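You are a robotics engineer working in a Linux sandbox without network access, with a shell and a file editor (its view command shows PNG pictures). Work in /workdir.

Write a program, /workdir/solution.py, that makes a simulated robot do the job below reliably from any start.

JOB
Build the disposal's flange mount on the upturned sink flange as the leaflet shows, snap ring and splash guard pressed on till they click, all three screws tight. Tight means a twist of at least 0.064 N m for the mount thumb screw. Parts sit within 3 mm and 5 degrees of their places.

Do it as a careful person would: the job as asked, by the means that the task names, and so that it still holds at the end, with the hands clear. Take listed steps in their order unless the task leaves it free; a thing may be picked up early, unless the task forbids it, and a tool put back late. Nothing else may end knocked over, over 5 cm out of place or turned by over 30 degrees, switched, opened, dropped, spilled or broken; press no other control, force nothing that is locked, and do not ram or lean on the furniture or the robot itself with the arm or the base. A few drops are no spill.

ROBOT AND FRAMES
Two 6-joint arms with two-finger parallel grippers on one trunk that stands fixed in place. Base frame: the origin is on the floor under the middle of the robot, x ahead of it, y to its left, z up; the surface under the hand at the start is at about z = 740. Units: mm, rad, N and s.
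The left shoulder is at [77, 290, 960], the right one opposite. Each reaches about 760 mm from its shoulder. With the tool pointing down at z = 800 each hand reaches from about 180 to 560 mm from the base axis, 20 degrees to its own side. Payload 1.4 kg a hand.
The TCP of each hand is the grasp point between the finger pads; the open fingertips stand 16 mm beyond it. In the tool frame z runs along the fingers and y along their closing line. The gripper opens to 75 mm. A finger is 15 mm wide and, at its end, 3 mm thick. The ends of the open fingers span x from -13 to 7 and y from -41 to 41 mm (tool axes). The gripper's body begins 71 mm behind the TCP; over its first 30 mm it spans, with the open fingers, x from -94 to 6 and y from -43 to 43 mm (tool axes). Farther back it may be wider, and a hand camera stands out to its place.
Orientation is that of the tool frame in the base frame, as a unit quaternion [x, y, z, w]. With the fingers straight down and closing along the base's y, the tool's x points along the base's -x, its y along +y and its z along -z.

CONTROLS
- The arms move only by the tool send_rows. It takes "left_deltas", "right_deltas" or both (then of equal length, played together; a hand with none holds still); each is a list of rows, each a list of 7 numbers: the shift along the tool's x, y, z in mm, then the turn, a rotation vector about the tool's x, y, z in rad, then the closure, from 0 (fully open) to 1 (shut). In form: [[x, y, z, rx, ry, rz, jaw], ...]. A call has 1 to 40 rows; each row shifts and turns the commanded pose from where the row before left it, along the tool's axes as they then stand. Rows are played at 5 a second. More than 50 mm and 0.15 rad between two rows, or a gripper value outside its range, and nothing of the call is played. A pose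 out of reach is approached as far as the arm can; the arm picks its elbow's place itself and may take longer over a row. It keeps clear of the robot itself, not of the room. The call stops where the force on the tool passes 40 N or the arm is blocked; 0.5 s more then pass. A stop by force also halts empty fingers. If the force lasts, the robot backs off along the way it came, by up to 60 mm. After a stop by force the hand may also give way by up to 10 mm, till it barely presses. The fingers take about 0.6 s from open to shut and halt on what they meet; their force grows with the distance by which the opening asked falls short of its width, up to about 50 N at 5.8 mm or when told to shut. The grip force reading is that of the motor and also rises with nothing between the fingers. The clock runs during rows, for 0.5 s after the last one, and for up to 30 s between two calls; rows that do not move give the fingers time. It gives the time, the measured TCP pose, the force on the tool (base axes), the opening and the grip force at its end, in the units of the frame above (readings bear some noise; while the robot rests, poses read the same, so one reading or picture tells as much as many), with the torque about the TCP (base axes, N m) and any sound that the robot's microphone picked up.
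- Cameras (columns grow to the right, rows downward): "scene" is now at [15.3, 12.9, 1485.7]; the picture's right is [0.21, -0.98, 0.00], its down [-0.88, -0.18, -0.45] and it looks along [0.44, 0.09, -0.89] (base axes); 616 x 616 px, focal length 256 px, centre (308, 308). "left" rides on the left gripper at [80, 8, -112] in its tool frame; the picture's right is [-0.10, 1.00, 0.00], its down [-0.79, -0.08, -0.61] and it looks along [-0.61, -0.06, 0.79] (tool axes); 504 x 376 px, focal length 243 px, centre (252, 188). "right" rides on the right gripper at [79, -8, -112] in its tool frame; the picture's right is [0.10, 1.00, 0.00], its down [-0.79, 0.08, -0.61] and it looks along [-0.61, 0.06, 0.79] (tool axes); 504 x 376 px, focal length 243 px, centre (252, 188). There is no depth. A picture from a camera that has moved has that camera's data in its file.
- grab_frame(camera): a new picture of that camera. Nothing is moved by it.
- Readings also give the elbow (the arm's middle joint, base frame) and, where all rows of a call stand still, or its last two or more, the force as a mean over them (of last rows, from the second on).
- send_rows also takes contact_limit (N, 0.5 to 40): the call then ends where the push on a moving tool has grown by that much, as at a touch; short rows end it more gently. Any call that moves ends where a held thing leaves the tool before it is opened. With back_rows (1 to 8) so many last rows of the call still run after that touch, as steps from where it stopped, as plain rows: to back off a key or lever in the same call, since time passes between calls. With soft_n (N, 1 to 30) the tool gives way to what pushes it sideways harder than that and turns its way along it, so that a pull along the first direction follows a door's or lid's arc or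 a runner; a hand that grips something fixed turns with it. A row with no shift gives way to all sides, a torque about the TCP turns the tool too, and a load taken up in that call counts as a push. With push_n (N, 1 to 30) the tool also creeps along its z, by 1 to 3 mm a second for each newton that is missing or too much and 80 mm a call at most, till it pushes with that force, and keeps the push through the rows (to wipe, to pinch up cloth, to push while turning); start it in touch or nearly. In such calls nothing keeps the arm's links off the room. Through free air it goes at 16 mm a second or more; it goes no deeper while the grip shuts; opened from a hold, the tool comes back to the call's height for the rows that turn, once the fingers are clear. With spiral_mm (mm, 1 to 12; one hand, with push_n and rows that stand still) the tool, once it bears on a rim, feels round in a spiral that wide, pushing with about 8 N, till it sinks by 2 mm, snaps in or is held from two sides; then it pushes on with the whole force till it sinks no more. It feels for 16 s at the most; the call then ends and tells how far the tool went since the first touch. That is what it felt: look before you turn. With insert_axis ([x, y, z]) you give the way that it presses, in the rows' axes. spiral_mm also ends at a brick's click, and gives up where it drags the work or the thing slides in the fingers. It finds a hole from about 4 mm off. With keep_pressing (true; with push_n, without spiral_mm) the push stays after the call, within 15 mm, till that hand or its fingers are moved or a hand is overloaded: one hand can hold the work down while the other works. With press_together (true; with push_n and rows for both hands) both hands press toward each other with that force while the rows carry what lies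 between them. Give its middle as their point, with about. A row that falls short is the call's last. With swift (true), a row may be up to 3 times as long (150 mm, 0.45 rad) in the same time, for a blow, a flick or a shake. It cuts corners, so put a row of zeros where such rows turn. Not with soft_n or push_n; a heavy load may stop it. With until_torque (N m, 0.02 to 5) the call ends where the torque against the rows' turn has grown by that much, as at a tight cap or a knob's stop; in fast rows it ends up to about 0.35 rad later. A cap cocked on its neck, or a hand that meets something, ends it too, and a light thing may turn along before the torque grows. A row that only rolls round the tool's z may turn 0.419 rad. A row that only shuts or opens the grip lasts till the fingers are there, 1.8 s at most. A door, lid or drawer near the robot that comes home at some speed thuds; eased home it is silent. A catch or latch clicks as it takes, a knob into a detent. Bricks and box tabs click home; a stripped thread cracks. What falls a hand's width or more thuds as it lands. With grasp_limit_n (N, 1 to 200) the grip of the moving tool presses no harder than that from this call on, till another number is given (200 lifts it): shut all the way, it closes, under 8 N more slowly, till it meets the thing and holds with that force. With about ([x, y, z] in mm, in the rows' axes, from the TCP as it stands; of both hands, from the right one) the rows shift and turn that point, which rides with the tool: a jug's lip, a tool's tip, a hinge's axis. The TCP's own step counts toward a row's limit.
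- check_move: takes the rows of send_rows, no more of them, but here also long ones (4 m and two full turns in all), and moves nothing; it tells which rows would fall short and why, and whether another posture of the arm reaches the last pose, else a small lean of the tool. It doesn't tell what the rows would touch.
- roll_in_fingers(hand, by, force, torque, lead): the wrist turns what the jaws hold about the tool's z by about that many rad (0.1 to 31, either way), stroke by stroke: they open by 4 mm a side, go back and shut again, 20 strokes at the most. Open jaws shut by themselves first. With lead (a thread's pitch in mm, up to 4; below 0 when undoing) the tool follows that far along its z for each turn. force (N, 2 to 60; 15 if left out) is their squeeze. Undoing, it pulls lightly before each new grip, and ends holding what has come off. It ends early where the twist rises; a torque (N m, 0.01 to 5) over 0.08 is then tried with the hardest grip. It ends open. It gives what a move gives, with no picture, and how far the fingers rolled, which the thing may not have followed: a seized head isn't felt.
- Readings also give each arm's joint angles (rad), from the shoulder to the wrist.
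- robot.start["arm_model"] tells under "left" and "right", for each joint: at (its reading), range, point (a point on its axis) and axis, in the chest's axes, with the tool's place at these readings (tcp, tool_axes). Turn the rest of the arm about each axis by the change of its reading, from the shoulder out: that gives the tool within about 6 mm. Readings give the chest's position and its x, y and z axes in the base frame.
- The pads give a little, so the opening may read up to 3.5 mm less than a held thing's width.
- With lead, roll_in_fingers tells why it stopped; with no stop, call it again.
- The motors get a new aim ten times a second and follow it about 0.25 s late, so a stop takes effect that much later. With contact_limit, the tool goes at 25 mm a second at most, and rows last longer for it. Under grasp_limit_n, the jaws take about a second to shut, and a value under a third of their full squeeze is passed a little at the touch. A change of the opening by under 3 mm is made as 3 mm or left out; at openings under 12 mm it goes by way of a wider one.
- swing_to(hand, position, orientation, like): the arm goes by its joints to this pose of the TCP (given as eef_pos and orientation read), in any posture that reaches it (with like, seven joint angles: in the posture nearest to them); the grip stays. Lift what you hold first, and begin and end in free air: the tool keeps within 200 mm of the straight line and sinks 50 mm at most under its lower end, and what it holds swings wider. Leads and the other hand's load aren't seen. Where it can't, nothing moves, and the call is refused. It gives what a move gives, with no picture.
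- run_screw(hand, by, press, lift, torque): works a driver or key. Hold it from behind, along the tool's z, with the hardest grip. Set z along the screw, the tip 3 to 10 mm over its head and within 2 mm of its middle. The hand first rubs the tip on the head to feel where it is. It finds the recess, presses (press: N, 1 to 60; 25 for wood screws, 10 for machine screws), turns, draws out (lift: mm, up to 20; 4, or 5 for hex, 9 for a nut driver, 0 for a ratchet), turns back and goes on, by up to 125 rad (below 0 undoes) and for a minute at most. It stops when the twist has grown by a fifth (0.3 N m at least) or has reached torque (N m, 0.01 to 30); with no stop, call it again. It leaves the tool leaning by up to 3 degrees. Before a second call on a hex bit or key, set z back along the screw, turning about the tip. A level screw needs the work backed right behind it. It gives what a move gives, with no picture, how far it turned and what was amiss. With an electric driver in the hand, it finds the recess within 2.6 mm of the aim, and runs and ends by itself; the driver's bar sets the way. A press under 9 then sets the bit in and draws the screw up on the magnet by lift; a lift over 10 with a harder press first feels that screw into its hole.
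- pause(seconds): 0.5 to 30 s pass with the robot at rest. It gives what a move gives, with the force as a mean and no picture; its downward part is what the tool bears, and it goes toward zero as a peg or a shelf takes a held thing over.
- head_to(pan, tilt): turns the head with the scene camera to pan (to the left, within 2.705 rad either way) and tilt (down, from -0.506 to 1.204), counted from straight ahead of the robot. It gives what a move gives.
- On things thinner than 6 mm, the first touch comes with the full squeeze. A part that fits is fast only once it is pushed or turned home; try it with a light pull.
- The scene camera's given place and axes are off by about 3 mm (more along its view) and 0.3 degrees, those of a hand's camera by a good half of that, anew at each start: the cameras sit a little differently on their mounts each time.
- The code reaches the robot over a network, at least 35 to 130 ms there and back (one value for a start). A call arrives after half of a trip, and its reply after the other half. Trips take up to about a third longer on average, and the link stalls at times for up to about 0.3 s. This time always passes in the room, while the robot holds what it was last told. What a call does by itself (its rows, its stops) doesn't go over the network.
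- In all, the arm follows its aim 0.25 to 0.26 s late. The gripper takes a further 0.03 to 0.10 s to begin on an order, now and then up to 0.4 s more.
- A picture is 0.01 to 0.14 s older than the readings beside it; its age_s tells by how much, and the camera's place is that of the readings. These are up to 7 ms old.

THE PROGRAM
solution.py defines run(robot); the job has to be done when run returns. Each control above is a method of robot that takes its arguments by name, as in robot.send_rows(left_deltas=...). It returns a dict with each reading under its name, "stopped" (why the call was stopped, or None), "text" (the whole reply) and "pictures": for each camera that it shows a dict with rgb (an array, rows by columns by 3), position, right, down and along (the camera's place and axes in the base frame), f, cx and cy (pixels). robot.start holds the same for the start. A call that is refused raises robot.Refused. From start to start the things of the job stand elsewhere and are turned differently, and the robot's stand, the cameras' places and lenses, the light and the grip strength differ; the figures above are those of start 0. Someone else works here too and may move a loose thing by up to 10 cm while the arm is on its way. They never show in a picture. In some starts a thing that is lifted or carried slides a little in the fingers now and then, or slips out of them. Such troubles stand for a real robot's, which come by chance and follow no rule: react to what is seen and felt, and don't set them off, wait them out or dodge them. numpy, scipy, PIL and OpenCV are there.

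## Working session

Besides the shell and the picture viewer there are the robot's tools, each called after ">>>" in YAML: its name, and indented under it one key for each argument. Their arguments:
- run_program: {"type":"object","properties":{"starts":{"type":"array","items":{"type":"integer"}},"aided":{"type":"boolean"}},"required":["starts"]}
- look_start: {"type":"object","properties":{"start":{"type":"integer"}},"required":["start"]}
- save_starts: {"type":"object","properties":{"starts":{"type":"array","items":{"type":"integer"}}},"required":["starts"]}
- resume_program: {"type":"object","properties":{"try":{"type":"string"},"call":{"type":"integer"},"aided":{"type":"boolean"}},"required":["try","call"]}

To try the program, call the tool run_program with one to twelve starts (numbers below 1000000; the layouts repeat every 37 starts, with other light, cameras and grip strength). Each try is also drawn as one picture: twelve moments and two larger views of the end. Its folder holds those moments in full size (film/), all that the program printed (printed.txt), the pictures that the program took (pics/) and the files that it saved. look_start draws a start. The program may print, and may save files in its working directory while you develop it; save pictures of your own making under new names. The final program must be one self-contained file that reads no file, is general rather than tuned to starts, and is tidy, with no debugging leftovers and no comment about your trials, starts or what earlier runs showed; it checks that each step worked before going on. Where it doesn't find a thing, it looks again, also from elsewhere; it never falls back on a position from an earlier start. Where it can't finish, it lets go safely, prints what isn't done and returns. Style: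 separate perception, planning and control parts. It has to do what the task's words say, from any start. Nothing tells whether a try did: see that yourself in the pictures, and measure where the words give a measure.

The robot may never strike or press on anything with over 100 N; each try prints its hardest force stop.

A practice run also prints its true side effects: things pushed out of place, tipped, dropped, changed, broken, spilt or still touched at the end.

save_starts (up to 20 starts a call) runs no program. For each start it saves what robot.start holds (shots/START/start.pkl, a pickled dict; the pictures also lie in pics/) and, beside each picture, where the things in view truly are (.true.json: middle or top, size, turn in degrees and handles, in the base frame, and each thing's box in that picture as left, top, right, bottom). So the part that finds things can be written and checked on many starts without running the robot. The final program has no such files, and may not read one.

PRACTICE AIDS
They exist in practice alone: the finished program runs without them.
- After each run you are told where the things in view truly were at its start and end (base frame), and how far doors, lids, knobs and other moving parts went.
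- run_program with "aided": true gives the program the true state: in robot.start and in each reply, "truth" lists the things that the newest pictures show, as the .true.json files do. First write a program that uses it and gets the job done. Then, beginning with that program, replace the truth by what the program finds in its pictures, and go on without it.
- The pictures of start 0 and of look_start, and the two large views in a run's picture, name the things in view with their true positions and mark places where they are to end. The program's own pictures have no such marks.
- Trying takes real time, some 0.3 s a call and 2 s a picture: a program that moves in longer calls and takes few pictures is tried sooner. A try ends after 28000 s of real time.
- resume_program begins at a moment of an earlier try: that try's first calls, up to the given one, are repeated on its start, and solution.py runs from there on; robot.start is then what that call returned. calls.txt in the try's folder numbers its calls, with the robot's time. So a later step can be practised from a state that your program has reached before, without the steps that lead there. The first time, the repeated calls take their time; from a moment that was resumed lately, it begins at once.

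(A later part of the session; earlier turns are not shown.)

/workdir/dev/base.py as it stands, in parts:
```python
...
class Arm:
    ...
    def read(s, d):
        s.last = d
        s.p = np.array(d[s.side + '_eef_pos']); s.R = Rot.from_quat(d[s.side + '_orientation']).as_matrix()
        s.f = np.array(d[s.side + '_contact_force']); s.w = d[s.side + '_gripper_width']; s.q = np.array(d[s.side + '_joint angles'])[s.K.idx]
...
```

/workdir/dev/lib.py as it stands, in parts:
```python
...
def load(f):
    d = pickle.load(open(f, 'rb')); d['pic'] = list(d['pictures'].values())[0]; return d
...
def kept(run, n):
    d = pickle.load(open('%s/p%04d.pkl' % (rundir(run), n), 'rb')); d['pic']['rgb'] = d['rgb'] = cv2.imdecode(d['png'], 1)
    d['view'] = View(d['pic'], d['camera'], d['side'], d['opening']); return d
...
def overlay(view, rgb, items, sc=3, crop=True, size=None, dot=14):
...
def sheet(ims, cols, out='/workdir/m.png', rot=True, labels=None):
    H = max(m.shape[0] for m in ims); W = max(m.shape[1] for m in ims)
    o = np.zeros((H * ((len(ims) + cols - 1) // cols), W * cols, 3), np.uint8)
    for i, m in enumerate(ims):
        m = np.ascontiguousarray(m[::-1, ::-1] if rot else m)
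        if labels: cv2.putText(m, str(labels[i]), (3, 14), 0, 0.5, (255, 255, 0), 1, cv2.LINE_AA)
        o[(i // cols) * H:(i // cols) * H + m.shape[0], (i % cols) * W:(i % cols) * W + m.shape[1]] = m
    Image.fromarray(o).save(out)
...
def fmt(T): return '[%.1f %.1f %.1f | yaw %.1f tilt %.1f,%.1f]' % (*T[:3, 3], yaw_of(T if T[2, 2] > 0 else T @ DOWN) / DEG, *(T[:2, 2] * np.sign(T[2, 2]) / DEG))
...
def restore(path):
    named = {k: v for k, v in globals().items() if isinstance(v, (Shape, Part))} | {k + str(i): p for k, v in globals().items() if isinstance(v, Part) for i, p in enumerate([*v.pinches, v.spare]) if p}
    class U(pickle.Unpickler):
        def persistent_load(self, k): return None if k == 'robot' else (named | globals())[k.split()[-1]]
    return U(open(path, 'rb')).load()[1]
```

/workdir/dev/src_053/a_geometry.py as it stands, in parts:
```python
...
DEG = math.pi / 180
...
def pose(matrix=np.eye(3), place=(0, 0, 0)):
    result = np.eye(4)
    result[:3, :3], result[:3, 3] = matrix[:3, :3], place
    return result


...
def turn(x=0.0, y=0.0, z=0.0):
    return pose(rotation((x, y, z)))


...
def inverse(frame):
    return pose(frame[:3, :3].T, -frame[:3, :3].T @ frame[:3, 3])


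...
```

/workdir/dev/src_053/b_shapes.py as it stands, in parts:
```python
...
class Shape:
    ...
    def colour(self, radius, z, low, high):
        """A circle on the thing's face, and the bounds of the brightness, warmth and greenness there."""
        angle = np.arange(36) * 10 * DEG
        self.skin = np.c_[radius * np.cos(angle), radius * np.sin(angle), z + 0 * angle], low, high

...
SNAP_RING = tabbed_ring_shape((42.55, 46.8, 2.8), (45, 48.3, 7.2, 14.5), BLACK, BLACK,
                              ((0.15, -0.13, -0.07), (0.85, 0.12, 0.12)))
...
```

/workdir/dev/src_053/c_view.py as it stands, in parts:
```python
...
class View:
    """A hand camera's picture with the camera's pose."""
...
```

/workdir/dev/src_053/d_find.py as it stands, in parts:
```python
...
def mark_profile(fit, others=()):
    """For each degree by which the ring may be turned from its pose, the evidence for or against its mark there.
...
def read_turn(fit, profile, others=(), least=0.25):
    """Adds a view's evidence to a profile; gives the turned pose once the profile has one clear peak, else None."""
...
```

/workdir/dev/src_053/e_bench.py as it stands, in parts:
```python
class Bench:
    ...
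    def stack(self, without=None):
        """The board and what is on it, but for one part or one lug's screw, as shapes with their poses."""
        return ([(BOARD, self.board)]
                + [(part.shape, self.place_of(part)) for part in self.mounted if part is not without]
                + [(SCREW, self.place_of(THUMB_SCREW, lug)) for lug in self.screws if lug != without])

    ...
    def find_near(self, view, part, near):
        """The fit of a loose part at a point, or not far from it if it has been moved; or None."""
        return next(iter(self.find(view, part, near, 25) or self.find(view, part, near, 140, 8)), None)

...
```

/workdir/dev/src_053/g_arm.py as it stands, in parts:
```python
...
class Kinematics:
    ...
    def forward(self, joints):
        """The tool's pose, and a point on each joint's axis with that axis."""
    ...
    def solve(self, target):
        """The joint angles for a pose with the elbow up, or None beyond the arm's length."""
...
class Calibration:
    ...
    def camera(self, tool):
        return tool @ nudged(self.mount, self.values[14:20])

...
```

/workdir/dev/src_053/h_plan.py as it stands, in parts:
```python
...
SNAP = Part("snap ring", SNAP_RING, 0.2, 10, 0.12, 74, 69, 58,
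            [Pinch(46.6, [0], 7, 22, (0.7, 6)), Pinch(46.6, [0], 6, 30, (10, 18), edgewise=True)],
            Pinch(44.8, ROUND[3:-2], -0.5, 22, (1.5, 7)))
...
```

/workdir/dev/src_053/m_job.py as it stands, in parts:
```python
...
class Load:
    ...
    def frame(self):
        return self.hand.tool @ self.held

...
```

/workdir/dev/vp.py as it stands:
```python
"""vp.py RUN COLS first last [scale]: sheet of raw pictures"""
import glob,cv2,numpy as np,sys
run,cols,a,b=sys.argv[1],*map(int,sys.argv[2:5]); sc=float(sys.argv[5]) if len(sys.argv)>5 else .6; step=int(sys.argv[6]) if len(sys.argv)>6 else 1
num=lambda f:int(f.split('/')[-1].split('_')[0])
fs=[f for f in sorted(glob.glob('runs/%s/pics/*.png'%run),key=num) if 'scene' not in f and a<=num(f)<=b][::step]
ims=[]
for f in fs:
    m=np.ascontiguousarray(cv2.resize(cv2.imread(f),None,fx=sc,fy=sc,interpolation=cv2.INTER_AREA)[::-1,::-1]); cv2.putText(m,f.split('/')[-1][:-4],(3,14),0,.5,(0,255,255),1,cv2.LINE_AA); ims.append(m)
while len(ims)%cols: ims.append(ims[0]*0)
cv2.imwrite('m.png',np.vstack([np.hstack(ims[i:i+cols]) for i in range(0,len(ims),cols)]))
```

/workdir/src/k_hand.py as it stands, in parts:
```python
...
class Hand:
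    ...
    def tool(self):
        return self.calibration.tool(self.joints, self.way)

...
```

```bash
cd /workdir && awk '/CHECKPOINT press on the snap/,/END/' runs/055_start143/out.txt | grep -v settle | cut -c1-220 | head -90
```

```text
 250 CHECKPOINT press on the snap ring t=324
 250    pull [0. 0. 0.]
 254       found snap ring sup 0.87 merit 0.87 [261.5 -123.9 749.3 | yaw -0.0 tilt -4.8,6.7] TRUE (261 -118 746 y-36 t8)
 254       profile 320 peak 0.03 rival 0.00
 257       found snap ring sup 0.65 merit 0.65 [263.9 -127.6 751.4 | yaw -0.0 tilt -5.9,4.2] TRUE (261 -118 746 y-36 t8)
 257       profile 325 peak 0.21 rival -0.09
 260       found snap ring sup 0.96 merit 0.96 [262.2 -122.1 748.5 | yaw 0.0 tilt -5.3,6.8] TRUE (261 -118 746 y-36 t8)
 260       profile 321 peak 0.51 rival -0.09
 260    plan right 0.45730941997658237 [46.6 -0.4 23.2 | yaw 90.0 tilt -0.0,-9.9] turned False
 265       refit snap ring sup 0.83 first 0.83 share 1.00 [262.1 -122.9 748.1 | yaw -39.0 tilt -4.9,6.6] TRUE (261 -118 746 y-36 t8)
 268       refit snap ring sup 0.84 first 0.84 share 0.90 [262.0 -123.2 747.9 | yaw -39.0 tilt -4.8,6.5] TRUE (261 -118 746 y-36 t8)
 274       refit snap ring sup 0.82 first 0.82 share 0.86 [262.1 -124.0 748.0 | yaw -39.0 tilt -4.5,6.6] TRUE (261 -118 746 y-36 t8)
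 274    before grip miss [-0.04  1.07  0.11]
 275    gripped 2.8
 279       held snap ring open 2.8 sup 0.86 slid [-2.6   0.54 -0.58  0.08 -0.33  2.26] 
 279    goal 0.0 0.4057330327495039
 284       held snap ring open 2.8 sup 0.74 slid [-2.49  0.33 -0.42 -0.2  -0.29  2.22] TRUE (-2 -0 104 y3 t0)
 284       board sup 0.97 merit 0.89 [424.5 49.6 740.1 | yaw -87.9 tilt -0.0,-0.2] TRUE (422 54 740 y-88 t0)
 291       sway [-0.5 -0.3 -1.2]
 293       held snap ring open 2.8 sup 0.85 slid [-2.64  0.52 -0.08  0.11 -0.4   2.35] TRUE (-1 -0 76 y3 t1)
 293       track sup 0.94 share 0.54 key 0.95 [425.5 48.5 740.1 | yaw -88.1 tilt -0.2,-0.2] TRUE (422 54 740 y-88 t0)
 293    over [-1.2 -1.2 75.8 | yaw -0.1 tilt -0.5,-0.0] f [-0.3 -0.5  0.5]
 303       held snap ring open 2.8 sup 0.84 slid [-2.64  0.59  0.03  0.14 -0.49  2.31] TRUE (0 1 76 y3 t1)
 303       track sup 0.92 share 0.55 key 0.90 [425.7 48.7 739.8 | yaw -88.1 tilt -0.2,-0.2] TRUE (422 54 740 y-88 t0)
 303    over [0.4 -0.2 76.6 | yaw -0.2 tilt -0.3,0.0] f [ 0.   0.6 -0.1]
 305       sway [ 0.1 -0.1 -0.5]
 307       held snap ring open 2.8 sup 0.32 slid [-2.38 -0.36 -1.99 -2.66 -3.6   1.64] TRUE (0 -0 68 y3 t1)
 307       track sup 0.95 share 0.63 key 0.99 [425.6 48.6 739.9 | yaw -88.2 tilt -0.2,-0.3] TRUE (422 54 740 y-88 t0)
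 307    over [-0.1 -0.9 67.6 | yaw 0.0 tilt -0.3,0.1] f [-1.3  0.   0. ]
 307    attempts 1
 312       board sup 0.97 merit 0.95 [425.7 49.2 740.5 | yaw -88.2 tilt -0.1,-0.2] TRUE (422 54 740 y-88 t0)
 312       lugs sup 0.73 key 0.70 rival 0.23 n 1 [0.3 -1.0 40.1 | yaw 119.7 tilt 0.0,-0.0] TRUE (0 -1 40 y0 t0)
 312       mounted snap ring sup 0.66 share 0.37 [-0.0 -0.4 58.1 | yaw 0.0 tilt 0.3,-0.6] TRUE (0 -0 58 y3 t0)
 320       board sup 0.94 merit 0.93 [426.6 49.5 740.1 | yaw -87.1 tilt -0.2,0.1] TRUE (422 54 740 y-88 t0)
 324       track sup 0.94 share 0.74 key 0.99 [426.6 49.6 740.1 | yaw -87.1 tilt -0.1,-0.1] TRUE (422 54 740 y-88 t0)
 328       track sup 0.94 share 0.70 key 0.98 [426.2 49.5 740.0 | yaw -87.1 tilt -0.1,-0.0] TRUE (422 54 740 y-88 t0)
 328    tips [-15.82   8.94  63.68]
 329       press 6 [ 0.2 -0.6  6.3] lead 21
 330       press 8 [0.4 0.3 7.5] lead 28
 331       press 10 [ 1.4  1.1 10. ] lead 35
 332       press 12 [ 0.4  0.  12.9] lead 41
 333       press 14 [-1.1  0.1 13.3] lead 47
 334       press 16 [ 0.2  0.2 14.5] lead 54
 335       press 18 [-0.2  1.  17.2] lead 60
 336       press 20 [ 0.1  1.1 19.7] lead 67
 337    [t=435 send_rows {}] ['heard: snap']
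 337       press 22 [-1.2  2.3 20.6] lead 73
 340       sway [ 0.4  0.3 -0.1]
 342       board sup 0.93 merit 0.92 [426.0 49.2 740.4 | yaw -87.2 tilt -0.1,0.0] TRUE (422 54 740 y-88 t0)
 342       mounted snap ring sup 0.83 share 0.31 [0.1 -0.2 57.2 | yaw 0.0 tilt -0.1,0.0] TRUE (0 -0 56 y3 t0)
 346 END t=448
```

```bash
cd /workdir && python3 dev/vp.py 054_start142 8 400 2200 0.4 9
```

```text
(no output)
```

View /workdir/m.png

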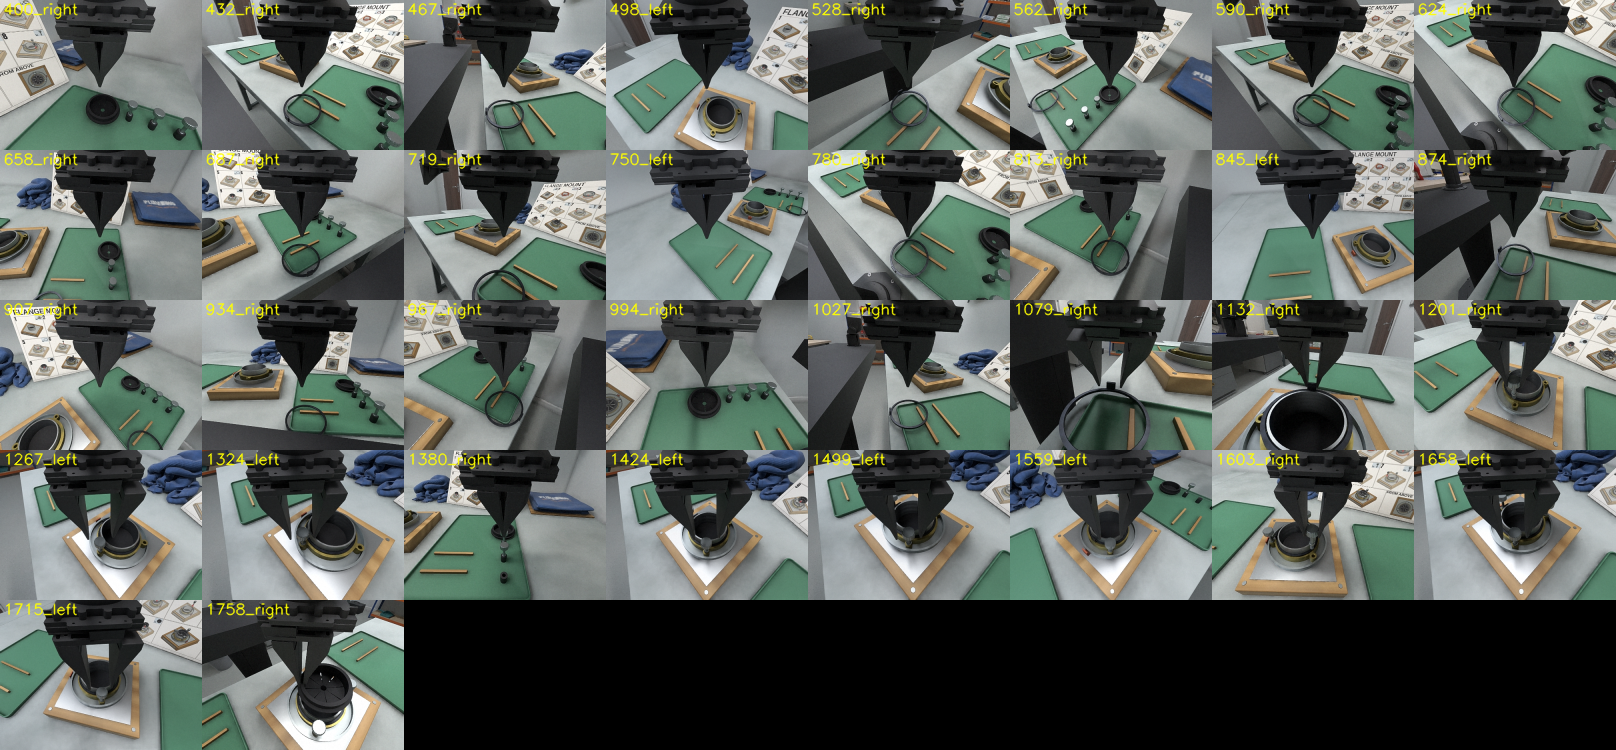

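```bash
cd /workdir && awk '/CHECKPOINT press on the snap/,/END/' runs/055_start142/out.txt | grep -v settle | cut -c1-220 | head -32; ls runs/054_start142/pics/*.png | sed 's/.*\///;s/.png//' | sort -n | awk -F_ '$1>280 && $1<480' | tr '\n' ' '; python3 dev/vp.py 054_start142 3 283 345 1.0 1
```

```text
 232 CHECKPOINT press on the snap ring t=320
 232    pull [0. 0. 0.]
 236       found snap ring sup 0.87 merit 0.87 [267.9 -147.6 753.1 | yaw -0.0 tilt -11.3,6.3] TRUE (270 -140 750 y171 t13)
 236       profile 170 peak 0.01 rival 0.01
 239       found snap ring sup 0.92 merit 0.92 [270.0 -148.4 752.8 | yaw -0.0 tilt -10.8,6.3] TRUE (270 -140 750 y171 t13)
 239       profile 170 peak 0.57 rival 0.01
 239    plan right 7.655293180070026 [-24.1 -37.8 15.8 | yaw -30.0 tilt -17.0,9.8] turned [270.0 -148.4 752.8 | yaw 80.0 tilt -10.8,6.3]
 244       refit snap ring sup 0.85 first 0.85 share 1.00 [269.8 -146.4 751.8 | yaw 170.0 tilt -10.8,6.3] TRUE (270 -140 750 y171 t13)
 247       refit snap ring sup 0.80 first 0.80 share 0.91 [269.9 -146.4 751.8 | yaw 170.0 tilt -10.8,6.6] TRUE (270 -140 750 y171 t13)
 253       refit snap ring sup 0.73 first 0.73 share 0.85 [270.1 -146.3 751.1 | yaw 170.0 tilt -11.0,6.7] TRUE (270 -140 750 y171 t13)
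 253    before grip miss [-0.58  1.15  0.53]
 254    gripped 2.5
 258       held snap ring open 2.2 sup 0.78 slid [ 2.28  0.16 -0.43 -0.04  3.5  -2.96] 
 263       held snap ring open 2.2 sup 0.87 slid [ 2.2   0.28 -0.36 -0.34  3.63 -2.84] 
 276       found snap ring sup 0.88 merit 0.88 [267.8 -148.2 753.5 | yaw -0.0 tilt -11.5,6.0] TRUE (270 -141 750 y81 t13)
 276       profile 81 peak 0.58 rival 0.03
 276    plan right 2.565293180070026 [43.6 0.0 22.4 | yaw 0.0 tilt -26.0,-0.0] turned False
 281       refit snap ring sup 0.85 first 0.85 share 0.64 [268.0 -147.7 752.7 | yaw 81.1 tilt -11.1,6.6] TRUE (270 -141 750 y81 t13)
 284       refit snap ring sup 0.82 first 0.82 share 0.75 [268.2 -147.3 752.0 | yaw 81.1 tilt -11.1,6.7] TRUE (270 -141 750 y81 t13)
 292       refit snap ring sup 0.78 first 0.78 share 0.82 [268.2 -147.4 751.5 | yaw 81.1 tilt -11.1,6.6] TRUE (270 -141 750 y81 t13)
 292    before grip miss [0.66 0.43 0.56]
 293    gripped 12.9
 297       held snap ring open 12.9 sup 0.88 slid [ 0.08 -0.17  0.04 -0.06 -0.03 -0.14] 
 297    goal 0.0 0.1890424312909752
 302       held snap ring open 12.9 sup 0.84 slid [ 0.08 -0.16  0.09 -0.1  -0.12 -0.11] TRUE (-1 -1 100 y0 t0)
 302       board sup 0.92 merit 0.70 [428.0 59.8 740.7 | yaw 100.4 tilt 0.0,0.1] TRUE (431 67 740 y101 t0)
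 312       held snap ring open 12.9 sup 0.86 slid [ 0.12 -0.14  0.11 -0.03 -0.32 -0.11] TRUE (1 1 76 y0 t0)
 312       track sup 0.81 share 0.53 key 0.77 [427.9 59.9 740.6 | yaw 100.6 tilt 0.2,-0.1] TRUE (431 67 740 y101 t0)
 312    over [0.8 -0.0 77.2 | yaw -0.1 tilt -0.0,0.3] f [ 1.   0.3 -0.2]
 315       held snap ring open 12.9 sup 0.72 slid [ 0.05 -0.13 -0.03  0.03 -0.22 -0.13] TRUE (0 1 68 y1 t0)
 315       track sup 0.89 share 0.61 key 0.93 [427.9 59.8 740.4 | yaw 100.6 tilt 0.1,-0.2] TRUE (431 67 740 y101 t0)
 315    over [0.2 0.2 68.9 | yaw 0.3 tilt 0.3,0.3] f [-2.6 -1.9  0.1]
281_right 285_right 290_right 296_right 306_right 316_right 320_right 323_right 329_right 333_right 336_right 342_right 345_right 351_right 365_left 370_right 373_right 377_right 380_right 384_right 387_right 391_right 394_right 397_right 400_right 403_right 407_right 410_right 414_right 417_right 421_right 425_right 428_right 432_right 435_right 442_left 445_left 448_left 454_right 457_right 460_right 463_right 467_right 470_right 473_right 476_right 479_right 
```

View /workdir/m.png

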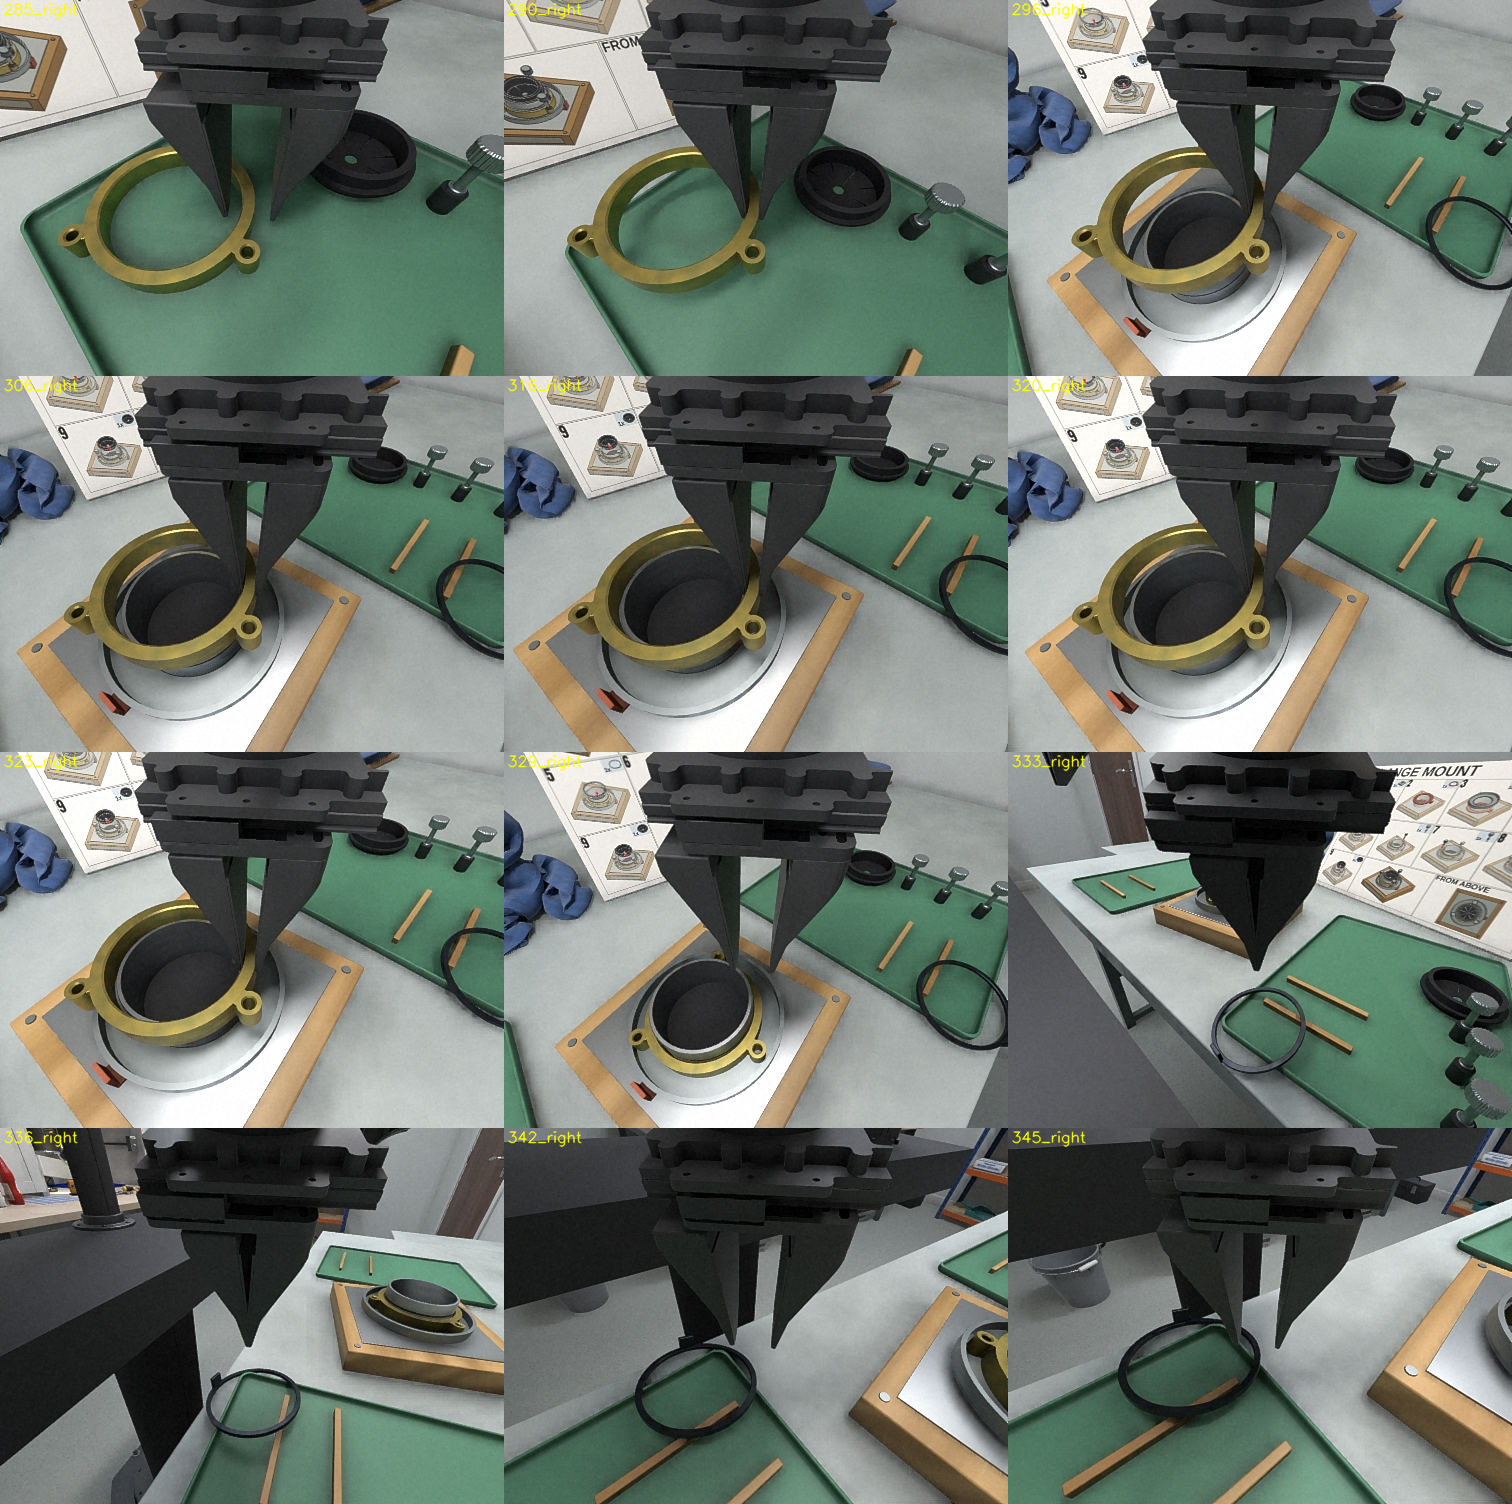

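```bash
cd /workdir && python3 dev/vp.py 054_start142 4 351 436 0.8 1
```

```text
(no output)
```

View /workdir/m.png

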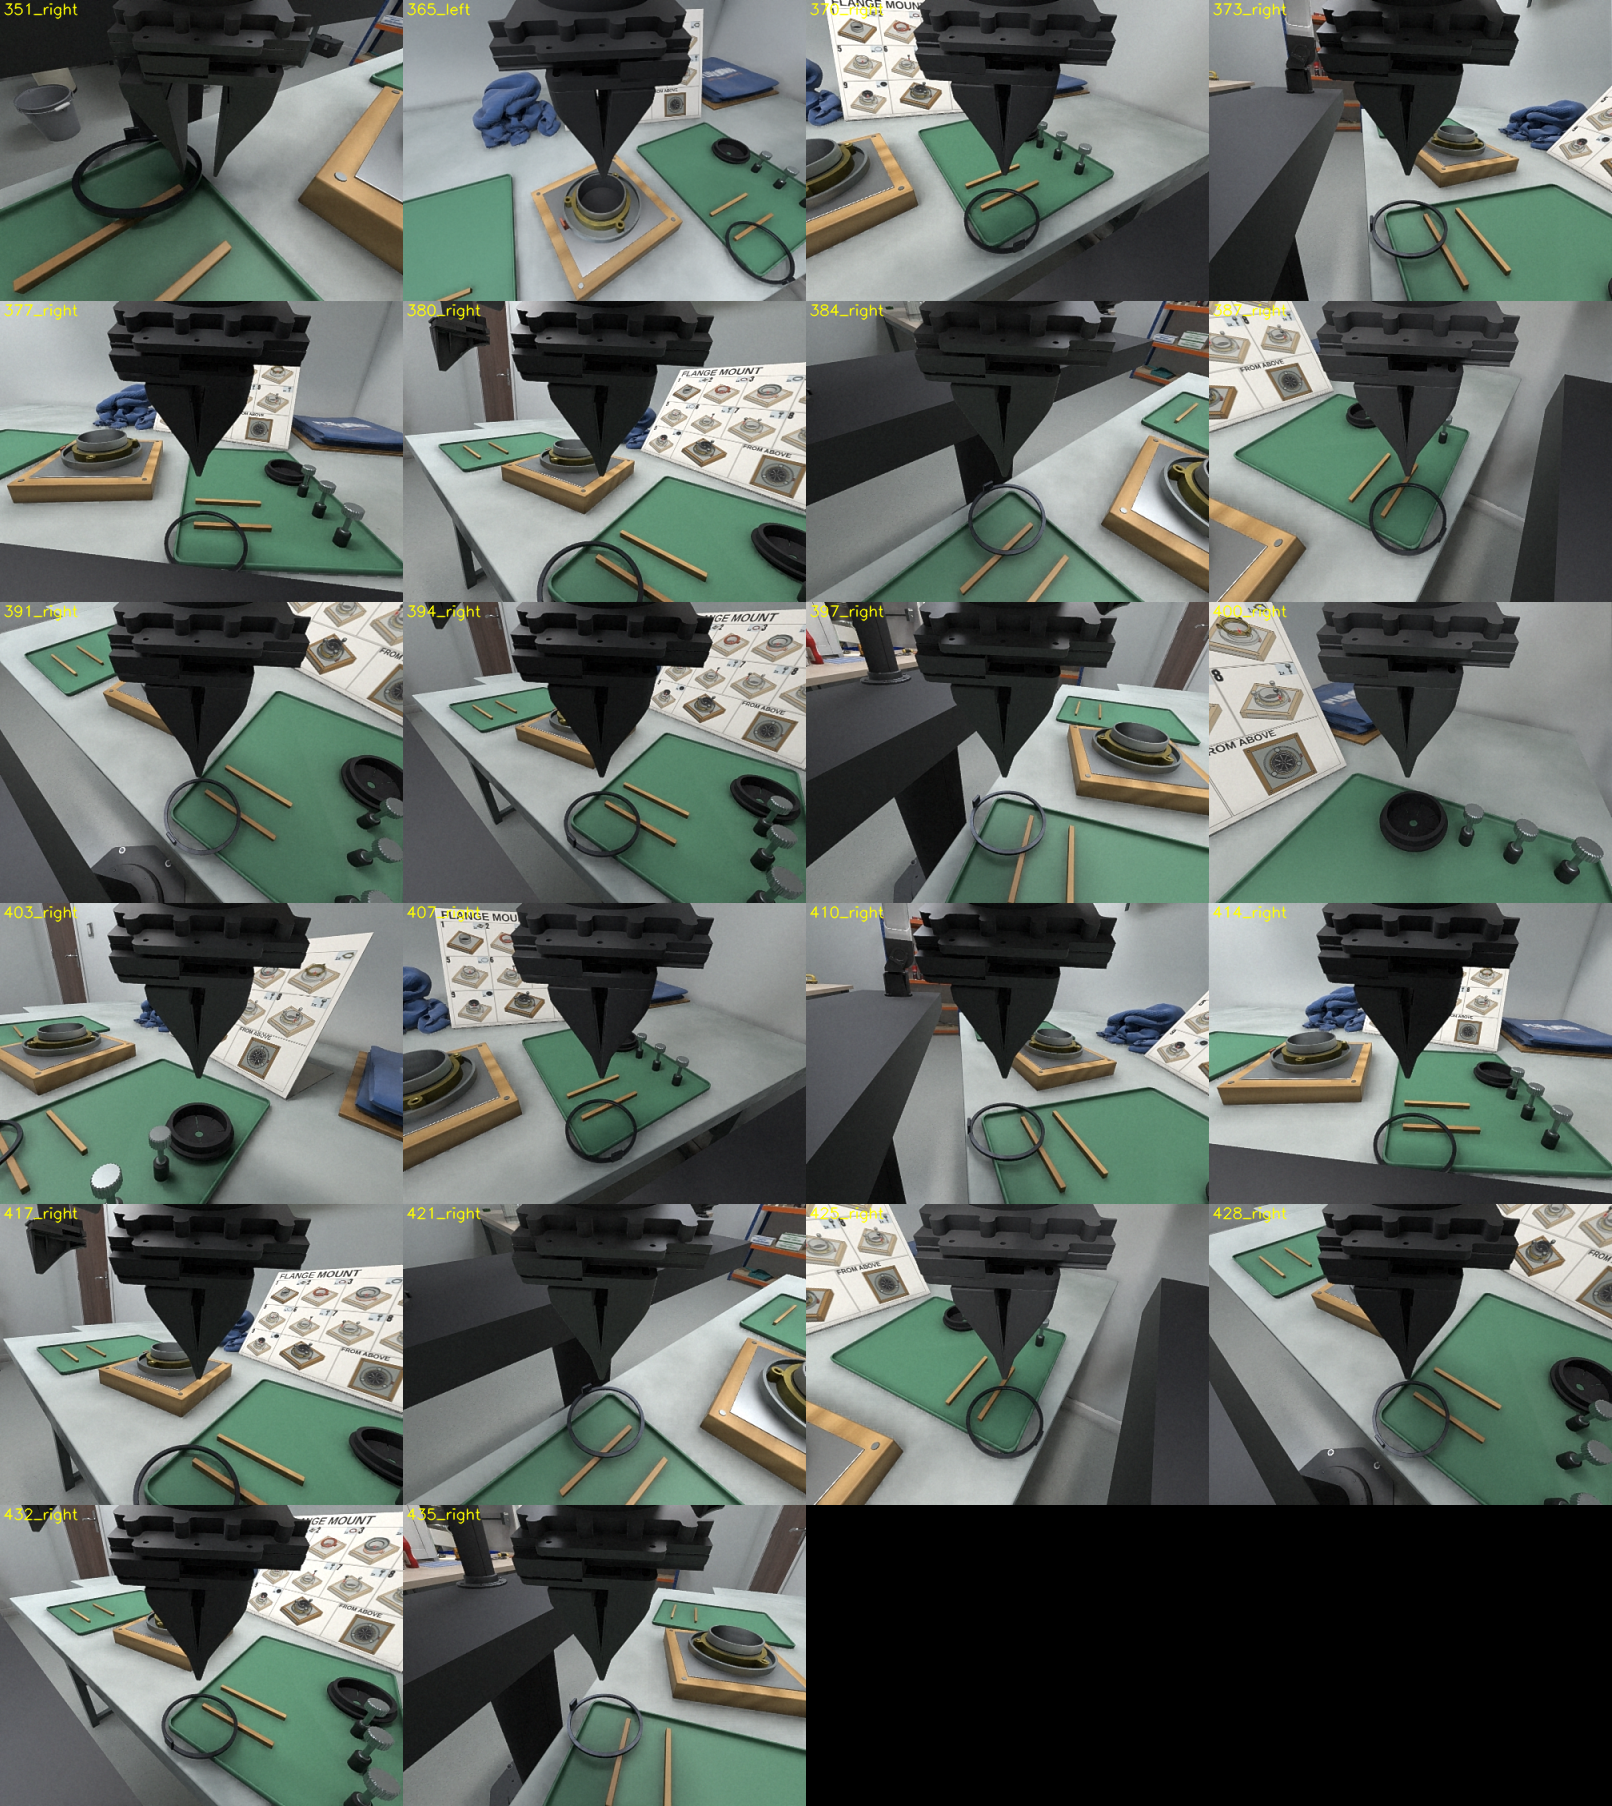

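```bash
cd /workdir && cat runs/054_start142/pics/370_right.json; echo; sed -n 283,325p runs/054_start142/calls.txt | awk '{printf "%s:%s:%s ", $1,$2,substr($4,1,4)}'; echo; python3 - <<'EOF'
exec(open('/workdir/dev/lib.py').read())
j=restore(sorted(glob.glob('runs/055_start142/ck*.pkl'))[-1]); print(j.hands[1].calibration.values, fmt(j.bench.board))
EOF
```

```text
{"position": [137.8, -50.2, 959.4], "right": [0.5319, 0.8463, 0.0287], "down": [0.4482, -0.3101, 0.8384], "along": [0.7185, -0.4331, -0.5443], "f": 243.1, "cx": 252.0, "cy": 188.0, "age_s": 0.024}
283:403.3:send 284:404.4:paus 285:404.6:grab 286:405.7:send 287:407.4:send 288:408.6:send 289:409.8:paus 290:409.9:grab 291:411.1:send 292:415.2:send 293:416.3:paus 294:416.5:grab 295:420.5:send 296:421.7:paus 297:421.8:grab 298:426.7:send 299:429.1:send 300:430.4:send 301:431.5:paus 302:431.6:grab 303:432.9:send 304:434.1:paus 305:434.2:grab 306:435.5:send 307:437.1:send 308:438.4:send 309:440.0:send 310:441.1:paus 311:441.3:grab 312:442.3:send 313:444.2:send 314:444.9:send 315:445.7:swin 316:447.6:send 317:449.0:send 318:450.1:send 319:454.6:send 320:455.4:swin 321:456.4:send 322:459.4:send 323:460.5:paus 324:460.6:grab 325:463.6:send 
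[-0.    0.02 -0.    0.02 -0.   -0.06  0.01  0.02  3.65 -6.13 -0.22 -0.   -0.02 -0.    0.35 -0.14 -0.08  0.    0.   -0.  ] [429.6 59.6 740.7 | yaw 100.5 tilt 0.0,0.1]
```

```bash
cd /workdir && cat > dev/t27.py <<'EOF'
"""replay inspect on a final run's pictures with a dev run's calibration"""
exec(open('/workdir/dev/lib.py').read())
import json
dev,fin='055_start142','054_start142'
j=restore(sorted(glob.glob('runs/%s/ck*.pkl'%dev))[-1]); h=j.hands[1]
d=kept(dev,236); raw=lambda p:pose(Rotation.from_matrix(np.c_[p['right'],p['down'],p['along']]).as_matrix(),p['position'])
mount=inverse(h.kinematics.forward(d['joints'])[0])@raw(d['pic'])
def vw(n):
    f='runs/%s/pics/%03d_right'%(fin,n); p=json.load(open(f+'.json')); p['rgb']=cv2.imread(f+'.png')[...,::-1].copy()
    q=h.kinematics.solve(raw(p)@inverse(mount)); return View(p,h.calibration.camera(h.calibration.tool(q)),'right',0),p['rgb']
def LOG(*a): print(*a)
def SHOW(*a): pass
def TRUE(*a): return ''
if __name__=='__main__':
    point=np.array([268,-148,753.]); profile=np.zeros(360); ims=[]
    for n in (370,373,377,380,384,387,391,394,397):
        v,rgb=vw(n); print(n); fit=j.bench.find_near(v,SNAP,point)
        if fit:
            p=mark_profile(fit,j.bench.stack()); print('     this view peak',p.argmax(),p.max().round(2),'at 165..180',p[160:190:5], 'colour',fit.colour())
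            point[:]=fit.frame[:3,3]; read_turn(fit,profile,j.bench.stack()); ims.append(overlay(v,rgb,[(SNAP_RING,fit.frame@turn(z=172*DEG))],sc=5,size=450))
    sheet(ims,3)
EOF
python3 dev/t27.py
```

```text
370
      found snap ring sup 0.90 merit 0.90 [272.3 -143.5 753.7 | yaw 0.0 tilt -1.7,-0.0] 
     this view peak 176 0.07 at 165..180 [-0.14 -0.15 -0.03  0.07  0.03  0.  ] colour [ 0.4  -0.04  0.01]
      profile 176 peak 0.07 rival 0.00
373
      found snap ring sup 0.92 merit 0.92 [274.4 -148.9 754.2 | yaw 0.0 tilt -0.6,-0.1] 
     this view peak 172 0.1 at 165..180 [-0.2  -0.03  0.09  0.05  0.02  0.  ] colour [ 0.57 -0.04 -0.  ]
      profile 173 peak 0.15 rival 0.00
377
      found snap ring sup 0.95 merit 0.78 [271.9 -144.9 754.0 | yaw -0.0 tilt -0.8,-0.3] 
     this view peak 112 0.0 at 165..180 [0. 0. 0. 0. 0. 0.] colour [ 0.44 -0.04  0.03]
      profile 173 peak 0.15 rival 0.00
380
      found snap ring sup 0.96 merit 0.83 [272.7 -147.6 753.9 | yaw -0.0 tilt -0.6,-0.0] 
     this view peak 157 0.0 at 165..180 [0. 0. 0. 0. 0. 0.] colour [ 0.47 -0.04 -0.  ]
      profile 173 peak 0.15 rival 0.00
384
      found snap ring sup 0.82 merit 0.82 [275.9 -146.0 753.2 | yaw 0.0 tilt -0.7,-0.0] 
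     this view peak 30 0.05 at 165..180 [-0.18 -0.6  -0.64 -0.7  -0.57 -0.57] colour [ 0.6  -0.05 -0.01]
      profile 202 peak -0.17 rival -0.45
387
      found snap ring sup 0.92 merit 0.92 [272.7 -143.7 753.3 | yaw 0.0 tilt -1.5,0.0] 
     this view peak 51 0.0 at 165..180 [ 0.    0.    0.    0.    0.   -0.03] colour [ 0.41 -0.04  0.  ]
      profile 196 peak -0.33 rival -0.45
391
      found snap ring sup 0.87 merit 0.87 [274.9 -146.3 752.9 | yaw -0.0 tilt -0.8,-0.3] 
     this view peak 292 0.06 at 165..180 [-0.03  0.    0.    0.    0.    0.  ] colour [ 0.56 -0.04 -0.01]
      profile 196 peak -0.33 rival -0.50
394
      found snap ring sup 0.91 merit 0.91 [273.7 -147.3 753.9 | yaw 0.0 tilt -1.2,-0.2] 
     this view peak 151 0.0 at 165..180 [0. 0. 0. 0. 0. 0.] colour [ 0.44 -0.04 -0.  ]
      profile 196 peak -0.40 rival -0.50
397
      found snap ring sup 0.83 merit 0.83 [276.1 -147.5 753.1 | yaw -0.0 tilt -0.7,-0.2] 
     this view peak 178 0.39 at 165..180 [-0.81 -0.96 -0.15  0.36  0.29 -0.57] colour [ 0.68 -0.04 -0.01]
      profile 177 peak -0.18 rival -0.74
```

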